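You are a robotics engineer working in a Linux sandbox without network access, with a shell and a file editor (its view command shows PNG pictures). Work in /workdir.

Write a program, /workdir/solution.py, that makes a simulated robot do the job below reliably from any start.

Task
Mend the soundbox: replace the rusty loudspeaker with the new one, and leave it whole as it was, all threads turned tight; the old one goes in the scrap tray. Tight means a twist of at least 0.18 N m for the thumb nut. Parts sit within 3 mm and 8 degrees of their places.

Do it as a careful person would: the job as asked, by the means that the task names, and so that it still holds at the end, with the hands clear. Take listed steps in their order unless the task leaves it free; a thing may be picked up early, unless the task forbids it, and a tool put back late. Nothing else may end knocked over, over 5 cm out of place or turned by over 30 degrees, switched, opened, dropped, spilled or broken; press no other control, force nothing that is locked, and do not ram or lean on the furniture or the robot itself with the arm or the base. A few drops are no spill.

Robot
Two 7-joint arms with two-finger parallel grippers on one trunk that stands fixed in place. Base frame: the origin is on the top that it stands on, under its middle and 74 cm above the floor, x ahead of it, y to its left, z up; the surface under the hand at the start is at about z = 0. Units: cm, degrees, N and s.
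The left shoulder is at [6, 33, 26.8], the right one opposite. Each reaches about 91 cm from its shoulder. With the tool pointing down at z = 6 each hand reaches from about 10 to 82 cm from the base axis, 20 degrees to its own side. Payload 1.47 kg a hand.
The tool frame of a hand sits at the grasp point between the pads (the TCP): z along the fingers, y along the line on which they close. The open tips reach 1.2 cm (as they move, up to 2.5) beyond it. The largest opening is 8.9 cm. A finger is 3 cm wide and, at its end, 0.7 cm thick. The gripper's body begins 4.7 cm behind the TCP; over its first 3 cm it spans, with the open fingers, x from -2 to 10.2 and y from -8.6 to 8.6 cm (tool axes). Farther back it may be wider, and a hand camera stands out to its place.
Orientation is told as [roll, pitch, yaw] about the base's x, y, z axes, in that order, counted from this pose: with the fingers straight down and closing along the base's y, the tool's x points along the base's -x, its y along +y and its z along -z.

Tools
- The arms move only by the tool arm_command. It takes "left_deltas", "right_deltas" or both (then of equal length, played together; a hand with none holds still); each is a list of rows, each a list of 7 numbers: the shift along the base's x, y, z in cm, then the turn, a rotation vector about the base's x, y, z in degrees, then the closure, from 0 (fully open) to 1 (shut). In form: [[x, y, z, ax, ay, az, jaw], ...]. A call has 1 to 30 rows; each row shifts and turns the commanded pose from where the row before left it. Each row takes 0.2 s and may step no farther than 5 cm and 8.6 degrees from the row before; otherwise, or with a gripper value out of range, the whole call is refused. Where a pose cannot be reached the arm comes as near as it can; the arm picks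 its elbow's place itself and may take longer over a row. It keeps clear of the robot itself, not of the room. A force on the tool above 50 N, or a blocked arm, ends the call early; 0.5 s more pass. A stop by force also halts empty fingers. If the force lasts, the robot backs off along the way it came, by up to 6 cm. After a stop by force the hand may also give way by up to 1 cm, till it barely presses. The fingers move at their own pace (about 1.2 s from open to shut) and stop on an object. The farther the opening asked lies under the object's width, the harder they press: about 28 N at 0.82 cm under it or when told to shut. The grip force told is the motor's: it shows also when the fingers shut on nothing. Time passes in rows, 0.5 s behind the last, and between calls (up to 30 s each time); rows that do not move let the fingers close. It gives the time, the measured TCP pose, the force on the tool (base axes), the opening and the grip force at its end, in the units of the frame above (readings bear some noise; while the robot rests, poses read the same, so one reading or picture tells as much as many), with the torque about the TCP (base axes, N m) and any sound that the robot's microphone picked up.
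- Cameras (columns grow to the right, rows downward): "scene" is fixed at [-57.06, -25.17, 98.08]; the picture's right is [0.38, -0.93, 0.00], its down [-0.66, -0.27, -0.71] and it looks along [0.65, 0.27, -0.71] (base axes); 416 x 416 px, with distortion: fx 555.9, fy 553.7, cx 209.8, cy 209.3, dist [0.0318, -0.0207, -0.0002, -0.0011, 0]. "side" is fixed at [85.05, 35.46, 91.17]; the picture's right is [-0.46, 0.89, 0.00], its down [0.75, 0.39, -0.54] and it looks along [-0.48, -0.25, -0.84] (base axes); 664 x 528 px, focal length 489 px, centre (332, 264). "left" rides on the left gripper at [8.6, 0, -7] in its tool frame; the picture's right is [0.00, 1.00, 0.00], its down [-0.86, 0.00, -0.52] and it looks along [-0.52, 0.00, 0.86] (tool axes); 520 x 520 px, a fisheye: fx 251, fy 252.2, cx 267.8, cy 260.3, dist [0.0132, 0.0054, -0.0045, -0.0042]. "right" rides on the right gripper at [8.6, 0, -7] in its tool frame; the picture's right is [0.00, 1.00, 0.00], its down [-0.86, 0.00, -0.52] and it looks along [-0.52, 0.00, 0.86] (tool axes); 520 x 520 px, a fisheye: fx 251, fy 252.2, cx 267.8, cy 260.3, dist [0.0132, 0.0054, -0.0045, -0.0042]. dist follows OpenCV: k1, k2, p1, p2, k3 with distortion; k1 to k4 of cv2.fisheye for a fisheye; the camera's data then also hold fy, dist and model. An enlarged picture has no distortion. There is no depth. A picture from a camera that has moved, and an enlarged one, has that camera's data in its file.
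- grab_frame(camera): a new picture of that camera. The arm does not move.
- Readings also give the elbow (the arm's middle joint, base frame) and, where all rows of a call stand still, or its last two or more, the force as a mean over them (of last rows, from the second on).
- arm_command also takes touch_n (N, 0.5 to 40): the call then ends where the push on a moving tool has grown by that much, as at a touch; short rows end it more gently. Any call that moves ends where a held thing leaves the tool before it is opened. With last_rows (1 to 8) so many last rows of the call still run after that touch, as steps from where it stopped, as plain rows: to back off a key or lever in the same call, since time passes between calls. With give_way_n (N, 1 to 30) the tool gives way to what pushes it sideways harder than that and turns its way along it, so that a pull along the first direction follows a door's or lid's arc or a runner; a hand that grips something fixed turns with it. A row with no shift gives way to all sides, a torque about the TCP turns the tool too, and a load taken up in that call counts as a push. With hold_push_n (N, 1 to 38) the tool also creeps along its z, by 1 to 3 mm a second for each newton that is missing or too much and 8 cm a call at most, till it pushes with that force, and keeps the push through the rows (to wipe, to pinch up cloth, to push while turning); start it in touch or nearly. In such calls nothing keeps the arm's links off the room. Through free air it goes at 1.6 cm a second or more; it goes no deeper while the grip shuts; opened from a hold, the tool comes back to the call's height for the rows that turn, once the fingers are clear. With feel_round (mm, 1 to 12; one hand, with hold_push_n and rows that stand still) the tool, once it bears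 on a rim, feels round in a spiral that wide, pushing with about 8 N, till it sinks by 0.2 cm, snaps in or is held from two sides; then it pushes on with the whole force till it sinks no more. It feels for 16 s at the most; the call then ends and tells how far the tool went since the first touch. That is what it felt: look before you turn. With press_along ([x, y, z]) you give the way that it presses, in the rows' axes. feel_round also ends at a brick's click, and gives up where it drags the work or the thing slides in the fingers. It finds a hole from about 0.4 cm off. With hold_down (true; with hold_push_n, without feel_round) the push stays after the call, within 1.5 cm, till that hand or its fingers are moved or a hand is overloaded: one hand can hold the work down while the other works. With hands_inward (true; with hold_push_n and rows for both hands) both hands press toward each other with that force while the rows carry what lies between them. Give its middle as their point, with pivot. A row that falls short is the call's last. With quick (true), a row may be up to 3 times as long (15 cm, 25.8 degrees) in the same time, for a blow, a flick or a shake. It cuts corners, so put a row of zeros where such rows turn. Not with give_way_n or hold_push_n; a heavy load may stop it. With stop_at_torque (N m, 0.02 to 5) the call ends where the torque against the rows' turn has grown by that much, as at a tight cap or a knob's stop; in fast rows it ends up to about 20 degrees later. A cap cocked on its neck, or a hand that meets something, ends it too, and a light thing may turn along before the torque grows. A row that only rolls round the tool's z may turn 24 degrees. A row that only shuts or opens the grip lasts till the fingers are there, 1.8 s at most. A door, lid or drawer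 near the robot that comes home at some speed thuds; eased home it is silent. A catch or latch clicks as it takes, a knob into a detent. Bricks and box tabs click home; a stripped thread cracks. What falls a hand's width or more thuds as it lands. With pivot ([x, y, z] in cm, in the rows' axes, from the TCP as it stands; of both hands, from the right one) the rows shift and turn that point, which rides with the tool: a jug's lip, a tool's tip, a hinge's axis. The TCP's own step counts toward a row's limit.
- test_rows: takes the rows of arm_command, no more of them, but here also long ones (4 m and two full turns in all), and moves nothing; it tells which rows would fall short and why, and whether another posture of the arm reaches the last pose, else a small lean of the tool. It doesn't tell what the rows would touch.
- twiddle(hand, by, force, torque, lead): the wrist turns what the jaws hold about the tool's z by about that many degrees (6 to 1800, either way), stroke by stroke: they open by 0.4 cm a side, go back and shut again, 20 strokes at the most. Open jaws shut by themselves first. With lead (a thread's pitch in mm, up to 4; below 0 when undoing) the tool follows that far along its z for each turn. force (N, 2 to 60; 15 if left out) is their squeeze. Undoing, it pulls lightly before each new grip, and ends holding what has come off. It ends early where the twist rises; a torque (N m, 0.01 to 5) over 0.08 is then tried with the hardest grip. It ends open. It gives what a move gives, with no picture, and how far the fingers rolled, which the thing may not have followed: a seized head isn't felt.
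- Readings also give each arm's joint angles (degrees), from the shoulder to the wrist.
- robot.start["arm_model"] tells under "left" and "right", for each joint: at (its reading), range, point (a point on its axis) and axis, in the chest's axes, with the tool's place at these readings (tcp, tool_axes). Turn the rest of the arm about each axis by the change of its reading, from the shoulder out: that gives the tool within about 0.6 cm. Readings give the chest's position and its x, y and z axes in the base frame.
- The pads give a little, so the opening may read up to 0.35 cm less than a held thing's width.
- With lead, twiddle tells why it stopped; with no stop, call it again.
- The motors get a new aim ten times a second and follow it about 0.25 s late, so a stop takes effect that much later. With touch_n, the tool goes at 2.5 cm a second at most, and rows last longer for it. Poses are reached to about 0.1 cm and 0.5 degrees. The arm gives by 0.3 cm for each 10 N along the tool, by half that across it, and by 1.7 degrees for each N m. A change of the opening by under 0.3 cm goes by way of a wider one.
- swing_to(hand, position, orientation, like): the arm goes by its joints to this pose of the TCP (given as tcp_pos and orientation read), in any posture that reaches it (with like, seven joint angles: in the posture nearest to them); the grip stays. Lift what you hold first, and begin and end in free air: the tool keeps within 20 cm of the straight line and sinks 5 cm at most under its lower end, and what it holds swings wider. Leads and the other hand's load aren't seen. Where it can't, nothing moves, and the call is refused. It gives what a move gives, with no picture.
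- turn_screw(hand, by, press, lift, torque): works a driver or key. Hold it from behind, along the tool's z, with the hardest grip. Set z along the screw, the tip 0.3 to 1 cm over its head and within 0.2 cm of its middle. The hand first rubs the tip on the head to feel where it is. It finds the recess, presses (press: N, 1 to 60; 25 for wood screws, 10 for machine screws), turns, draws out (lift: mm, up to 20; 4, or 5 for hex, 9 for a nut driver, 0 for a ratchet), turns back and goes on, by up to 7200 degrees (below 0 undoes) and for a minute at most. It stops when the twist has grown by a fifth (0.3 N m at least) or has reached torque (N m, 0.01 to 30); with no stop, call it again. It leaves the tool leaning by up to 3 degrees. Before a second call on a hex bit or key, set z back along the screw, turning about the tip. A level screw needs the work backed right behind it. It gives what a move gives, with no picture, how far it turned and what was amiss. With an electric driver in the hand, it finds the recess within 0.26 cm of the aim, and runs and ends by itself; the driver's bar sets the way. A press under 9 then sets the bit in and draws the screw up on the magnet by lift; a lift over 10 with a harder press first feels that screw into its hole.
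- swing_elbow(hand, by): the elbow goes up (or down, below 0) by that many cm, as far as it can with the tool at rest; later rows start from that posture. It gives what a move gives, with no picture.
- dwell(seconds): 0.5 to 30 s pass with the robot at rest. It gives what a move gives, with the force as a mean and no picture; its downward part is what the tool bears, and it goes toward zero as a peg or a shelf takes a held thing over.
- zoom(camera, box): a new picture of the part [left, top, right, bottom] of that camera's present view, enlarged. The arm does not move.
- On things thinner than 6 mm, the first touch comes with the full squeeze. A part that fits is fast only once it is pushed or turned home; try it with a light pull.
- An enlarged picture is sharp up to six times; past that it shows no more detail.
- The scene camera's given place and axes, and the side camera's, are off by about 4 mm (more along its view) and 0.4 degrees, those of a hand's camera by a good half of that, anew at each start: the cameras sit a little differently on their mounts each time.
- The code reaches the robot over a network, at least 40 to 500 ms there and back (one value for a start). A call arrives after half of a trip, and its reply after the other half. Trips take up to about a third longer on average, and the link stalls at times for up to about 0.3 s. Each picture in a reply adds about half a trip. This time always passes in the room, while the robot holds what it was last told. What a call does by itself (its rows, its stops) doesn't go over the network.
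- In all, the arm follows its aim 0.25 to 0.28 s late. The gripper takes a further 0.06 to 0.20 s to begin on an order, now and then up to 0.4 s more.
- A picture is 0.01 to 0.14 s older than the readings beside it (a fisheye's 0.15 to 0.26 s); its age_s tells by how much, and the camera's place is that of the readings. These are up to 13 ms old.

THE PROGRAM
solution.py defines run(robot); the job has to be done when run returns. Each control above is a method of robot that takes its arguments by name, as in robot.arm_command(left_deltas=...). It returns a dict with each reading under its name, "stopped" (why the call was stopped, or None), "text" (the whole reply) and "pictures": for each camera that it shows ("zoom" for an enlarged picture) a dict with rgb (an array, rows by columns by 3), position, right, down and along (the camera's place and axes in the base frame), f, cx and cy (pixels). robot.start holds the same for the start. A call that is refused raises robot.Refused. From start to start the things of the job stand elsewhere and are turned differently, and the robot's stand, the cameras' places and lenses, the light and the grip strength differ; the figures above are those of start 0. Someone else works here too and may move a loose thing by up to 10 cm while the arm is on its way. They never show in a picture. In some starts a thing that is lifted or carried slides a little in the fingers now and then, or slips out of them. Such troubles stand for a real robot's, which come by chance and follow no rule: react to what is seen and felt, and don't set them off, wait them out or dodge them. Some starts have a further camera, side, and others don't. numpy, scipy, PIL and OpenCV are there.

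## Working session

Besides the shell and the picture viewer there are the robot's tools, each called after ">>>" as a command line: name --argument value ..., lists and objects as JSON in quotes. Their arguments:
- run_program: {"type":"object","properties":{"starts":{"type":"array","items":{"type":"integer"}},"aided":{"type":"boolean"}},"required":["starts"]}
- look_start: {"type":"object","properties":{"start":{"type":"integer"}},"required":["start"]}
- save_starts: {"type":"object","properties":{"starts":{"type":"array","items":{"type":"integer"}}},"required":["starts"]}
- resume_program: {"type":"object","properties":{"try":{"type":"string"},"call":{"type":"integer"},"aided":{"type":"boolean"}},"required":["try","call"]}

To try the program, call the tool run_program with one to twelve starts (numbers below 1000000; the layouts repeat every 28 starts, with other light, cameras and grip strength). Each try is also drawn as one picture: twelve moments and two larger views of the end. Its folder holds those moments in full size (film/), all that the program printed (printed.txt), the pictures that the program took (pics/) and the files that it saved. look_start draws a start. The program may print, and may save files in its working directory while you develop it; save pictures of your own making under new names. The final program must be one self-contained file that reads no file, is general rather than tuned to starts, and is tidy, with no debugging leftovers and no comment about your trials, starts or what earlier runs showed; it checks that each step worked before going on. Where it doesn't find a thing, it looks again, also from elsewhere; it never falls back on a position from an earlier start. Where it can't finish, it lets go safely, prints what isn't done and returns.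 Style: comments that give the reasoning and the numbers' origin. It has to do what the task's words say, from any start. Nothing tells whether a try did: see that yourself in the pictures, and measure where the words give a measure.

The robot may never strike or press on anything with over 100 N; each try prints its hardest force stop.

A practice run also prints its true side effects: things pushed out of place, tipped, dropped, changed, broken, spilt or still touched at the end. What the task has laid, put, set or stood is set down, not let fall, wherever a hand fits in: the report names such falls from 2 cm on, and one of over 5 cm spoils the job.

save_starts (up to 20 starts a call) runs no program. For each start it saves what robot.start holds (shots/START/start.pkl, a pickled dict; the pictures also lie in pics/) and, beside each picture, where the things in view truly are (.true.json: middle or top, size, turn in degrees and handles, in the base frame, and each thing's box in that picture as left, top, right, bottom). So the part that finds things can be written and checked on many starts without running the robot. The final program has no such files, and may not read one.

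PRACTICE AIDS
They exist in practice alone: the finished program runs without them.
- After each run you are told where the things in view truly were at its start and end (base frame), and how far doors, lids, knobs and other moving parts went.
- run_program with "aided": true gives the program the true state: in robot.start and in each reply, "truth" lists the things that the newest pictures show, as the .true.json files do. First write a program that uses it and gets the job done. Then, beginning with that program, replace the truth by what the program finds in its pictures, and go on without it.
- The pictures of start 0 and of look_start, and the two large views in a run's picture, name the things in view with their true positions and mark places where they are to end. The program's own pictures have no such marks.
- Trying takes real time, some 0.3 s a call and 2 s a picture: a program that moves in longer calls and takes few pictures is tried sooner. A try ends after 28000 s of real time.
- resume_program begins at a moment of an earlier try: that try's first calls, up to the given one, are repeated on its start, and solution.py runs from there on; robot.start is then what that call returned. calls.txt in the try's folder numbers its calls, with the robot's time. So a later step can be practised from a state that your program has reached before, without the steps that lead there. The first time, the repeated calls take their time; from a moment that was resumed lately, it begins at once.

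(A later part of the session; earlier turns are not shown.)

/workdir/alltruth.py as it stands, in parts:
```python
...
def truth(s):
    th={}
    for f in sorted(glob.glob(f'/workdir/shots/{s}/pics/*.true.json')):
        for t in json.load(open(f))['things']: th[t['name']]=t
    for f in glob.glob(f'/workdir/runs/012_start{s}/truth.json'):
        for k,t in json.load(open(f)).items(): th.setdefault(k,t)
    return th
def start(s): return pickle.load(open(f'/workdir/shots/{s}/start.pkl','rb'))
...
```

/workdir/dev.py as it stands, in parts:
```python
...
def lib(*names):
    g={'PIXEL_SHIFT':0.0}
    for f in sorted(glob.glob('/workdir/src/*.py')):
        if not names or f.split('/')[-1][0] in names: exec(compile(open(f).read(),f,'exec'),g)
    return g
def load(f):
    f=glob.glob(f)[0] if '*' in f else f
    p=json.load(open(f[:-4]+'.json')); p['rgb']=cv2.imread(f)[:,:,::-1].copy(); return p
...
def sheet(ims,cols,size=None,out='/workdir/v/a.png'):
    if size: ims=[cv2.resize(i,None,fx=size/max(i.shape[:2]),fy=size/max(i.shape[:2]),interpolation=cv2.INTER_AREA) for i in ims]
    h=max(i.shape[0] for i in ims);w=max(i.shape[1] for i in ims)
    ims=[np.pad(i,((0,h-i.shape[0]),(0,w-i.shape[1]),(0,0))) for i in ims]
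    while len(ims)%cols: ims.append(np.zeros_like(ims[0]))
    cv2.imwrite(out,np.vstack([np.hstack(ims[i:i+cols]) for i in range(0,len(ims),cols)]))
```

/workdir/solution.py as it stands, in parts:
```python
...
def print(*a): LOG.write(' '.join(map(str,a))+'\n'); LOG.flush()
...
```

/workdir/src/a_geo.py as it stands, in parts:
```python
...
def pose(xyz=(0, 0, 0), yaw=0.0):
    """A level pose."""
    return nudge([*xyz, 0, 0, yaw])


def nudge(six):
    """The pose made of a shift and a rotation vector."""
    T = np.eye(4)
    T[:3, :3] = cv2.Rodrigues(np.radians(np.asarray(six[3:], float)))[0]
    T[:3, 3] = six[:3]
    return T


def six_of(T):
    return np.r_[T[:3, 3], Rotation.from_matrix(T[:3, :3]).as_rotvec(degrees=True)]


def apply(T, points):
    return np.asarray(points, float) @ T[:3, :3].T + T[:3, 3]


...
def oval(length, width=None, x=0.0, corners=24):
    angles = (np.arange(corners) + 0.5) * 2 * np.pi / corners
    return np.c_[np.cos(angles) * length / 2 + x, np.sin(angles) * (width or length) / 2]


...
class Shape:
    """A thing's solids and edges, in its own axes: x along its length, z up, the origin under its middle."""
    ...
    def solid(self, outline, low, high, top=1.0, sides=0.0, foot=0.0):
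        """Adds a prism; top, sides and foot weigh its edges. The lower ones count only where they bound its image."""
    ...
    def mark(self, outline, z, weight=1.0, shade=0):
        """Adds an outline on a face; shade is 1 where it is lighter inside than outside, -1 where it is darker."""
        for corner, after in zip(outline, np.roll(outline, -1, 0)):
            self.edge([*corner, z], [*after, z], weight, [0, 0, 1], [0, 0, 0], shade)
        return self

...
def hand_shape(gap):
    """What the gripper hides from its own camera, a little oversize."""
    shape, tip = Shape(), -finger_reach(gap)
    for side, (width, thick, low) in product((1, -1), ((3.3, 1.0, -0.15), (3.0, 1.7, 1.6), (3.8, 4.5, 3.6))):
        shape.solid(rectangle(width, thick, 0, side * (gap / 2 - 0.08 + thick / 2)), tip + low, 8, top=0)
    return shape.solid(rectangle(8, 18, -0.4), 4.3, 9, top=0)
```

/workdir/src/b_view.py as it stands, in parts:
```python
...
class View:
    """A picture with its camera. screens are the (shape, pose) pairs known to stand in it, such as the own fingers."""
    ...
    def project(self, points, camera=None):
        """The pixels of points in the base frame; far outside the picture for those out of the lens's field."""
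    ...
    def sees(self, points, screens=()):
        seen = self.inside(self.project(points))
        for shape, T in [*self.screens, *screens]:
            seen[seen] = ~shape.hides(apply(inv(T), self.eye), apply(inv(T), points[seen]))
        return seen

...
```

View /workdir/v/a.png

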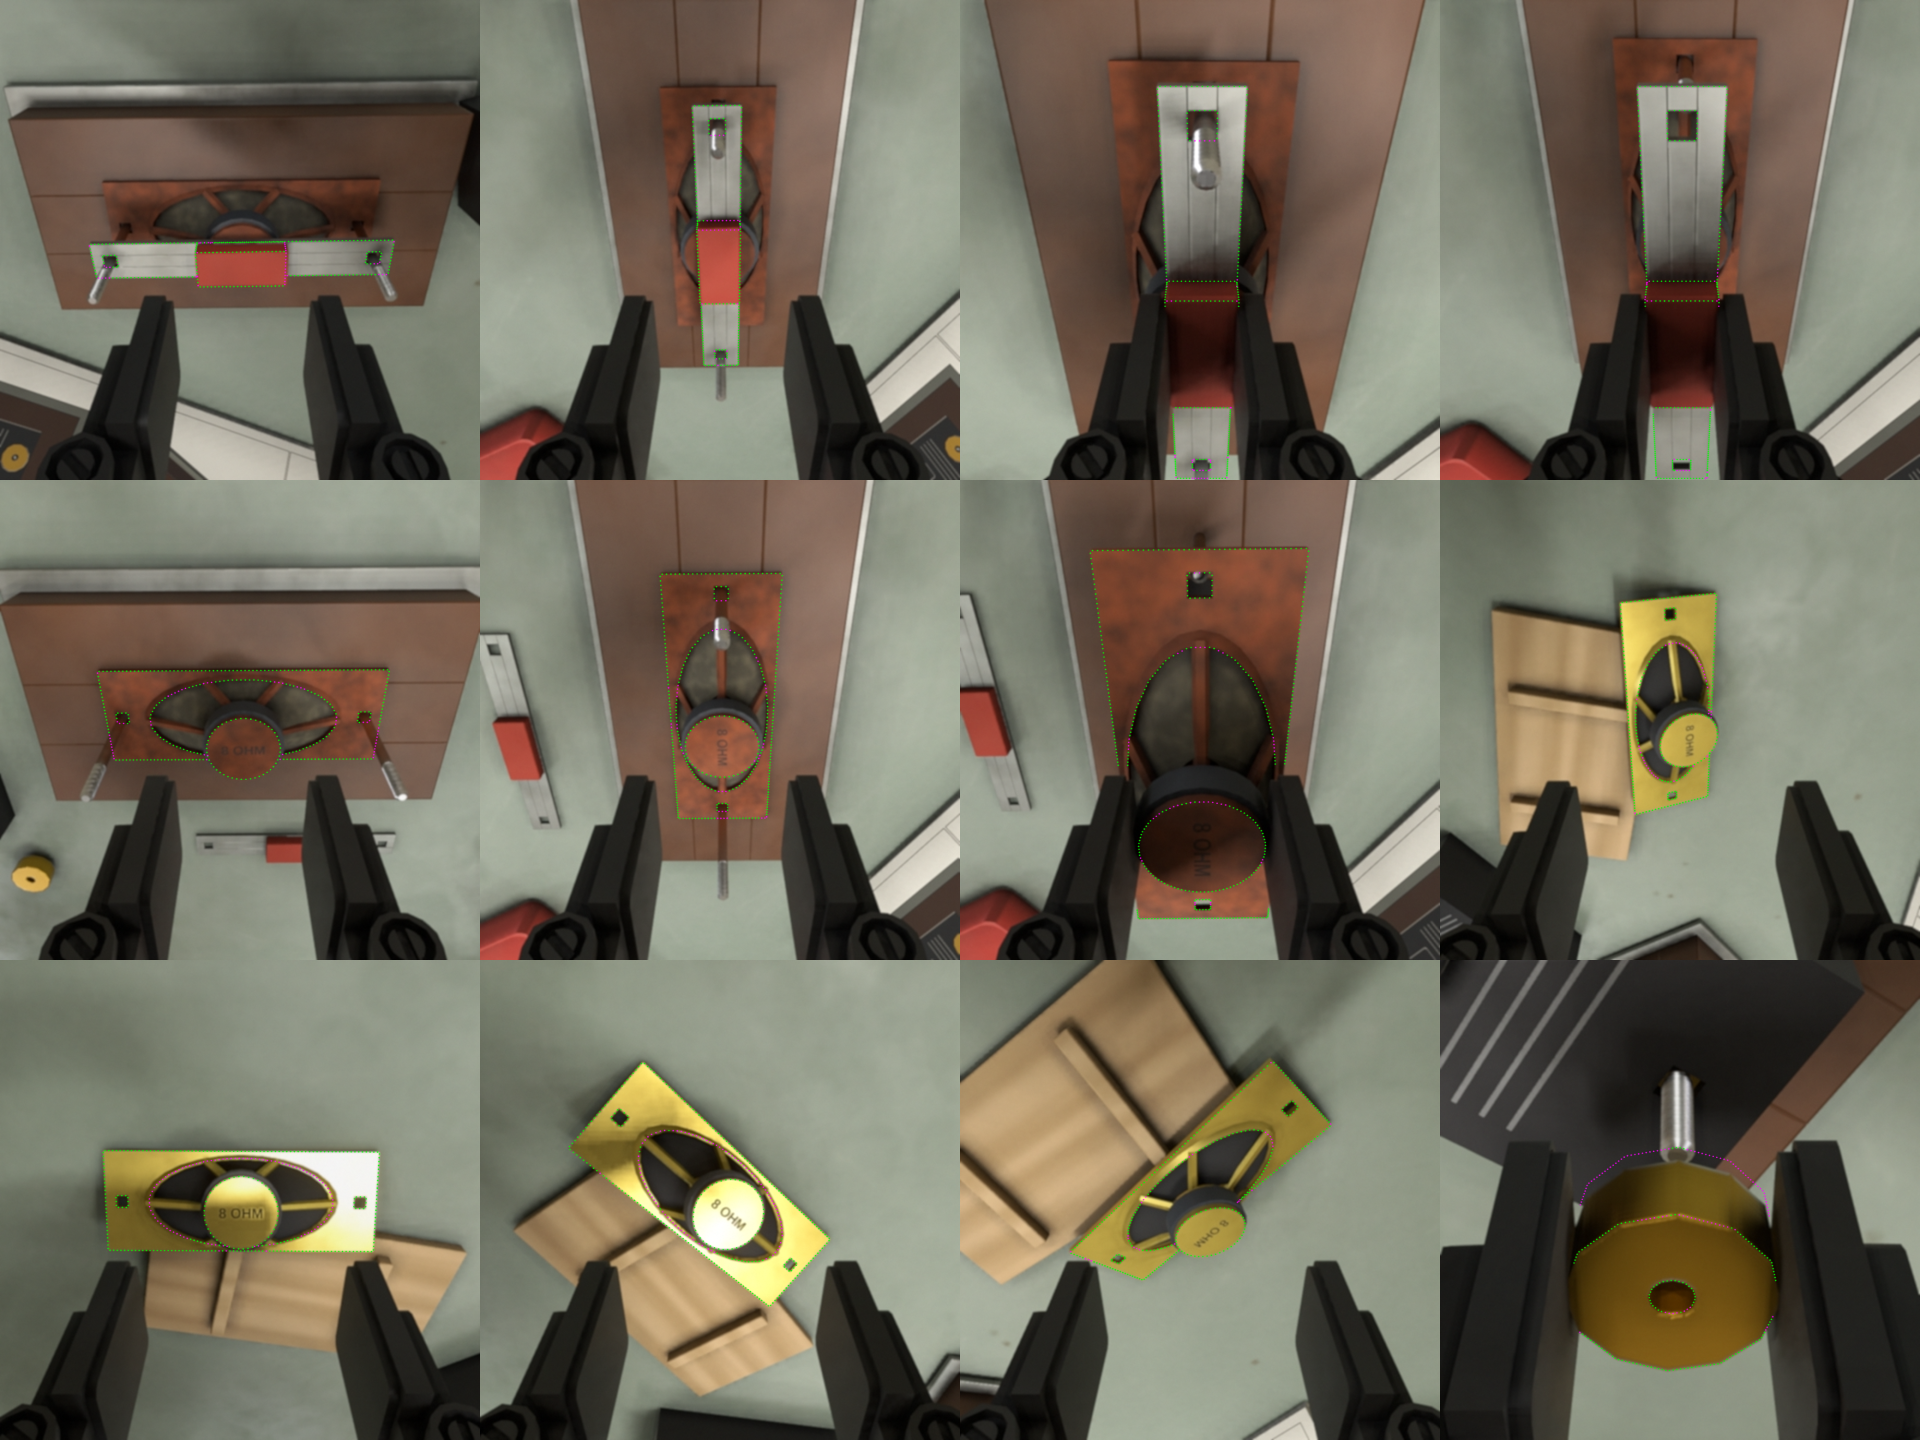

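```bash
cd /workdir && cat > fd3.py <<'E'
from fitdims import *
import pickle,re
np.set_printoptions(suppress=True,linewidth=200)
def nut(d):
    s=Shape().solid(oval(d['D'],corners=12),d['b'],1.5,sides=1,foot=1)
    return s.mark(oval(d['hd'],corners=12),1.5)
ims=[]
for s,hand,P,m in((9,'left',pose((22.9,17.88,0),-159.96),[.2,.02,.34,-.17,-.01,.1]),(12,'right',pose((19.28,-13.19,0),-54.28),[.19,.18,-.39,-.04,-.25,.1])):
    D=pickle.load(open(f'runs/013_start{s}/data.pkl','rb'))[:15]
    vs=[]; LG=[l for l in open(f'runs/013_start{s}/log.txt') if l.startswith(' t ')][1:]
    for i,r in enumerate(D):
        mm=re.findall(r'\[[^\]]*\]',LG[min(2*i+1,27)])
        v=View(r['pictures']['zoom']); v.mix=v.told@inv(CAMERA_MOUNT); v.mix[:3,3]=eval(mm[0]); v.camera=v.mix@CAMERA_MOUNT@nudge(m); v.screens=[(hand_shape(8.85),v.mix)]; vs.append(v)
    for k in(1,-1):
        for Dn in(2.55,2.6,2.65,2.69):
            o=[]
            for b in(.3,.4,.5,.6):
                T,sc=max((fit(vs,nut(dict(D=Dn,b=b,hd=.58)),P@pose((k*5.9,0,7.3),a),[.1,.1,.1,0,0,9],reaches=(3,2)) for a in(0,15)),key=lambda x:x[1]); o.append((round(sc,3),b,six_of(inv(P)@T).round(2)))
            print(s,k,Dn,max(o,key=lambda x:x[0]))
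    T=P@pose((5.9,0,7.3),0)
    for v in (vs[0],vs[9],vs[12],vs[13]):
        im=cv2.resize(v.rgb[:,:,::-1].astype('u1'),None,fx=3,fy=3,interpolation=cv2.INTER_CUBIC); u=max((v.project(apply(P,[k*5.9,0,8.3]))*3).astype(int).tolist() for k in(1,-1)); ims.append(cv2.getRectSubPix(im,(400,400),tuple(u)))
sheet(ims,4,400)
E
time python3 fd3.py
```

```text
9 1 2.55 (0.881, 0.4, array([ 5.9 , -0.03,  7.28,  0.  ,  0.  , 13.82]))
9 1 2.6 (0.894, 0.5, array([ 5.9 , -0.02,  7.25,  0.  ,  0.  , 15.26]))
9 1 2.65 (0.809, 0.6, array([ 5.91, -0.02,  7.23,  0.  ,  0.  , 16.15]))
9 1 2.69 (0.711, 0.6, array([ 5.92, -0.03,  7.22,  0.  ,  0.  , 15.79]))
9 -1 2.55 (0.893, 0.5, array([-5.91, -0.03,  7.23,  0.  ,  0.  , 14.18]))
9 -1 2.6 (0.889, 0.6, array([-5.92, -0.03,  7.23,  0.  ,  0.  , 15.  ]))
9 -1 2.65 (0.821, 0.6, array([-5.93, -0.03,  7.22,  0.  ,  0.  , 15.44]))
9 -1 2.69 (0.664, 0.6, array([-5.9 , -0.01,  7.26,  0.  ,  0.  , 14.53]))
12 1 2.55 (0.86, 0.5, array([ 5.9 ,  0.02,  7.21,  0.  ,  0.  , 14.46]))
12 1 2.6 (0.83, 0.5, array([ 5.91,  0.03,  7.23,  0.  ,  0.  , 14.42]))
12 1 2.65 (0.74, 0.6, array([ 5.91,  0.03,  7.24,  0.  ,  0.  , 15.41]))
12 1 2.69 (0.633, 0.6, array([ 5.92,  0.01,  7.24,  0.  ,  0.  , 15.86]))
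12 -1 2.55 (0.882, 0.5, array([-5.92,  0.03,  7.22,  0.  ,  0.  , 14.7 ]))
12 -1 2.6 (0.86, 0.5, array([-5.92,  0.03,  7.23,  0.  ,  0.  , 15.09]))
12 -1 2.65 (0.787, 0.6, array([-5.93,  0.02,  7.21,  0.  ,  0.  , 15.67]))
12 -1 2.69 (0.651, 0.6, array([-5.9 ,  0.01,  7.25,  0.  ,  0.  , 13.94]))
real	0m4.794s
user	0m4.899s
sys	0m0.084s
```

View /workdir/v/a.png

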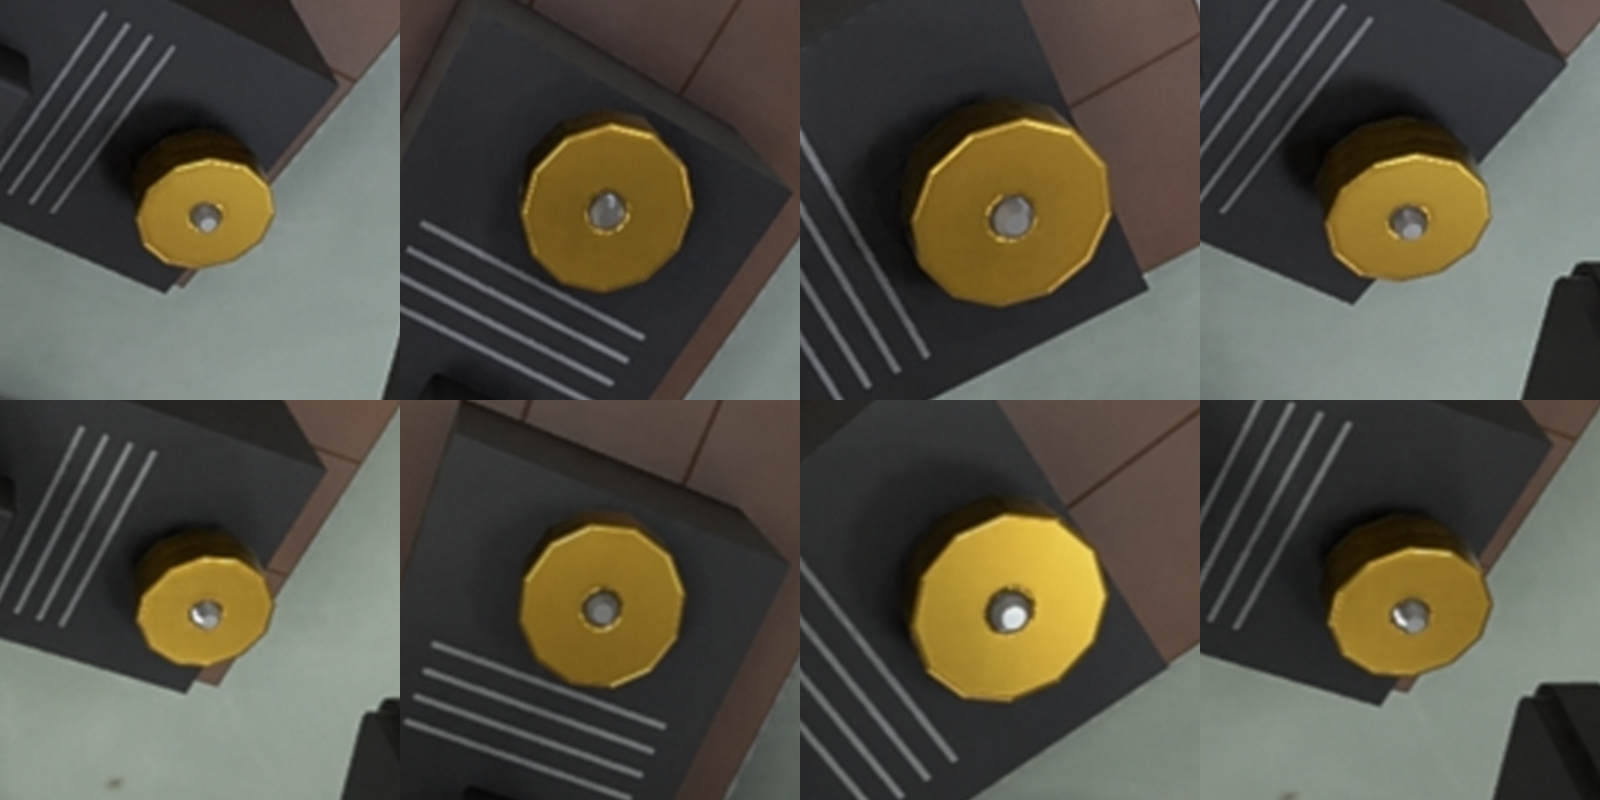

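```bash
cd /workdir
cat > col1.py <<'E'
from dev import *
from alltruth import truth,start
g=lib('a','b'); g['PIXEL_SHIFT']=.5; globals().update(g)
np.set_printoptions(suppress=True,linewidth=200,precision=2)
def logc(rgb): l=np.log(cv2.GaussianBlur(rgb,(0,0),1)+6); return np.dstack([l[...,0]-l[...,1],l[...,2]-l[...,1],l[...,1]])
def tablecol(v,L):
    X,Y=np.meshgrid(np.arange(5,55,1.),np.arange(-40,40,1.)); P=np.c_[X.ravel(),Y.ravel(),0*X.ravel()]; P=P[v.sees(P)]
    c=v.at(v.project(P),L); c=c[(c[:,2]>np.log(50))&(c[:,2]<np.log(245))]
    d=norm(c[::5,None,:2]-c[None,:,:2],axis=2); w=np.exp(-(d/.02)**2).sum(1); m=c[::5][w.argmax()]
    return np.median(c[norm(c[:,:2]-m[:2],axis=1)<.03],0)
if __name__=='__main__':
  rows={}; ims=[]
  for s in range(28):
    st=start(s); th=truth(s)
    for cam,p in st['pictures'].items():
        v=View(p)
        if cam in('left','right'): v.screens=[(hand_shape(8.85),v.told@inv(CAMERA_MOUNT))]
        L=logc(v.rgb); t=tablecol(v,L); rows.setdefault('table_'+cam[:1],[]).append(t)
        def add(name,key,pts):
            if key not in th: return
            T=pose([*th[key]['centre'][:2],0],th[key]['yaw']); P=apply(T,pts); P=P[v.sees(P)]
            if len(P)==len(pts): rows.setdefault(name,[]).append(np.median(v.at(v.project(P),L),0)-t)
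        add('board','speaker panel',[[9,4,2.8],[9,-4,2.8],[-9,4,2.8],[-9,-4,2.8],[9.2,0,2.8],[-9.2,0,2.8]])
        add('cover','speaker panel',[[4.5,2,7.3],[4.5,-2,7.3],[-4.5,2,7.3],[-4.5,-2,7.3]])
        add('tray','scrap tray',[[0,0,.4],[5,0,.4],[-5,0,.4]])
        add('spares','spares board',[[0,0,1],[7,2,1],[-7,2,1],[7,-2,1],[-7,-2,1]])
        if 'new loudspeaker' in th: z=th['new loudspeaker']['centre'][2]-1.3; add('brass','new loudspeaker',[[5,1.5,z],[5,-1.5,z],[-5,1.5,z],[-5,-1.5,z],[0,0,z+2.8]])
        if cam=='left' and s%2==0 or cam=='scene' and s%7==0:
            d=L-t; m=(norm(d[...,:2],axis=2)<.045)&(abs(d[...,2])<.7); im=v.rgb[:,:,::-1].astype('u1').copy(); im[m]=im[m]//2+np.array([100,0,0],'u1'); ims.append(im)
  for k,r in rows.items():
    r=np.array(r); print(k,len(r),*[np.percentile(r[:,i],[3,15,50,85,97]) for i in range(3)])
  sheet(ims,6,330)
E
python3 col1.py
```

```text
table_s 56 [-0.14 -0.11 -0.07 -0.05 -0.03] [-0.12 -0.1  -0.08 -0.03 -0.02] [4.57 4.68 4.85 4.96 5.06]
board 96 [0.22 0.25 0.3  0.34 0.35] [-0.14 -0.11 -0.07 -0.03  0.01] [-0.94 -0.78 -0.66 -0.49 -0.36]
cover 97 [0.05 0.07 0.07 0.09 0.1 ] [-0.01  0.07  0.09  0.1   0.11] [-1.17 -1.06 -0.9  -0.68 -0.47]
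tray 60 [0.61 0.82 0.9  0.98 1.02] [-0.06 -0.04 -0.01  0.01  0.03] [-1.01 -0.9  -0.7  -0.53 -0.37]
spares 99 [0.05 0.15 0.23 0.24 0.25] [-0.25 -0.22 -0.21 -0.17  0.09] [-0.71 -0.05  0.02  0.11  0.4 ]
brass 106 [0.07 0.12 0.19 0.2  0.21] [-0.7  -0.67 -0.62 -0.38  0.03] [-0.52 -0.21 -0.07  0.16  0.57]
table_r 28 [-0.13 -0.1  -0.08 -0.04  0.03] [-0.12 -0.11 -0.09 -0.04 -0.  ] [4.71 4.75 4.89 4.96 5.05]
table_l 28 [-0.12 -0.1  -0.06 -0.04 -0.01] [-0.12 -0.11 -0.08 -0.04 -0.03] [4.7  4.75 4.9  5.   5.18]
```

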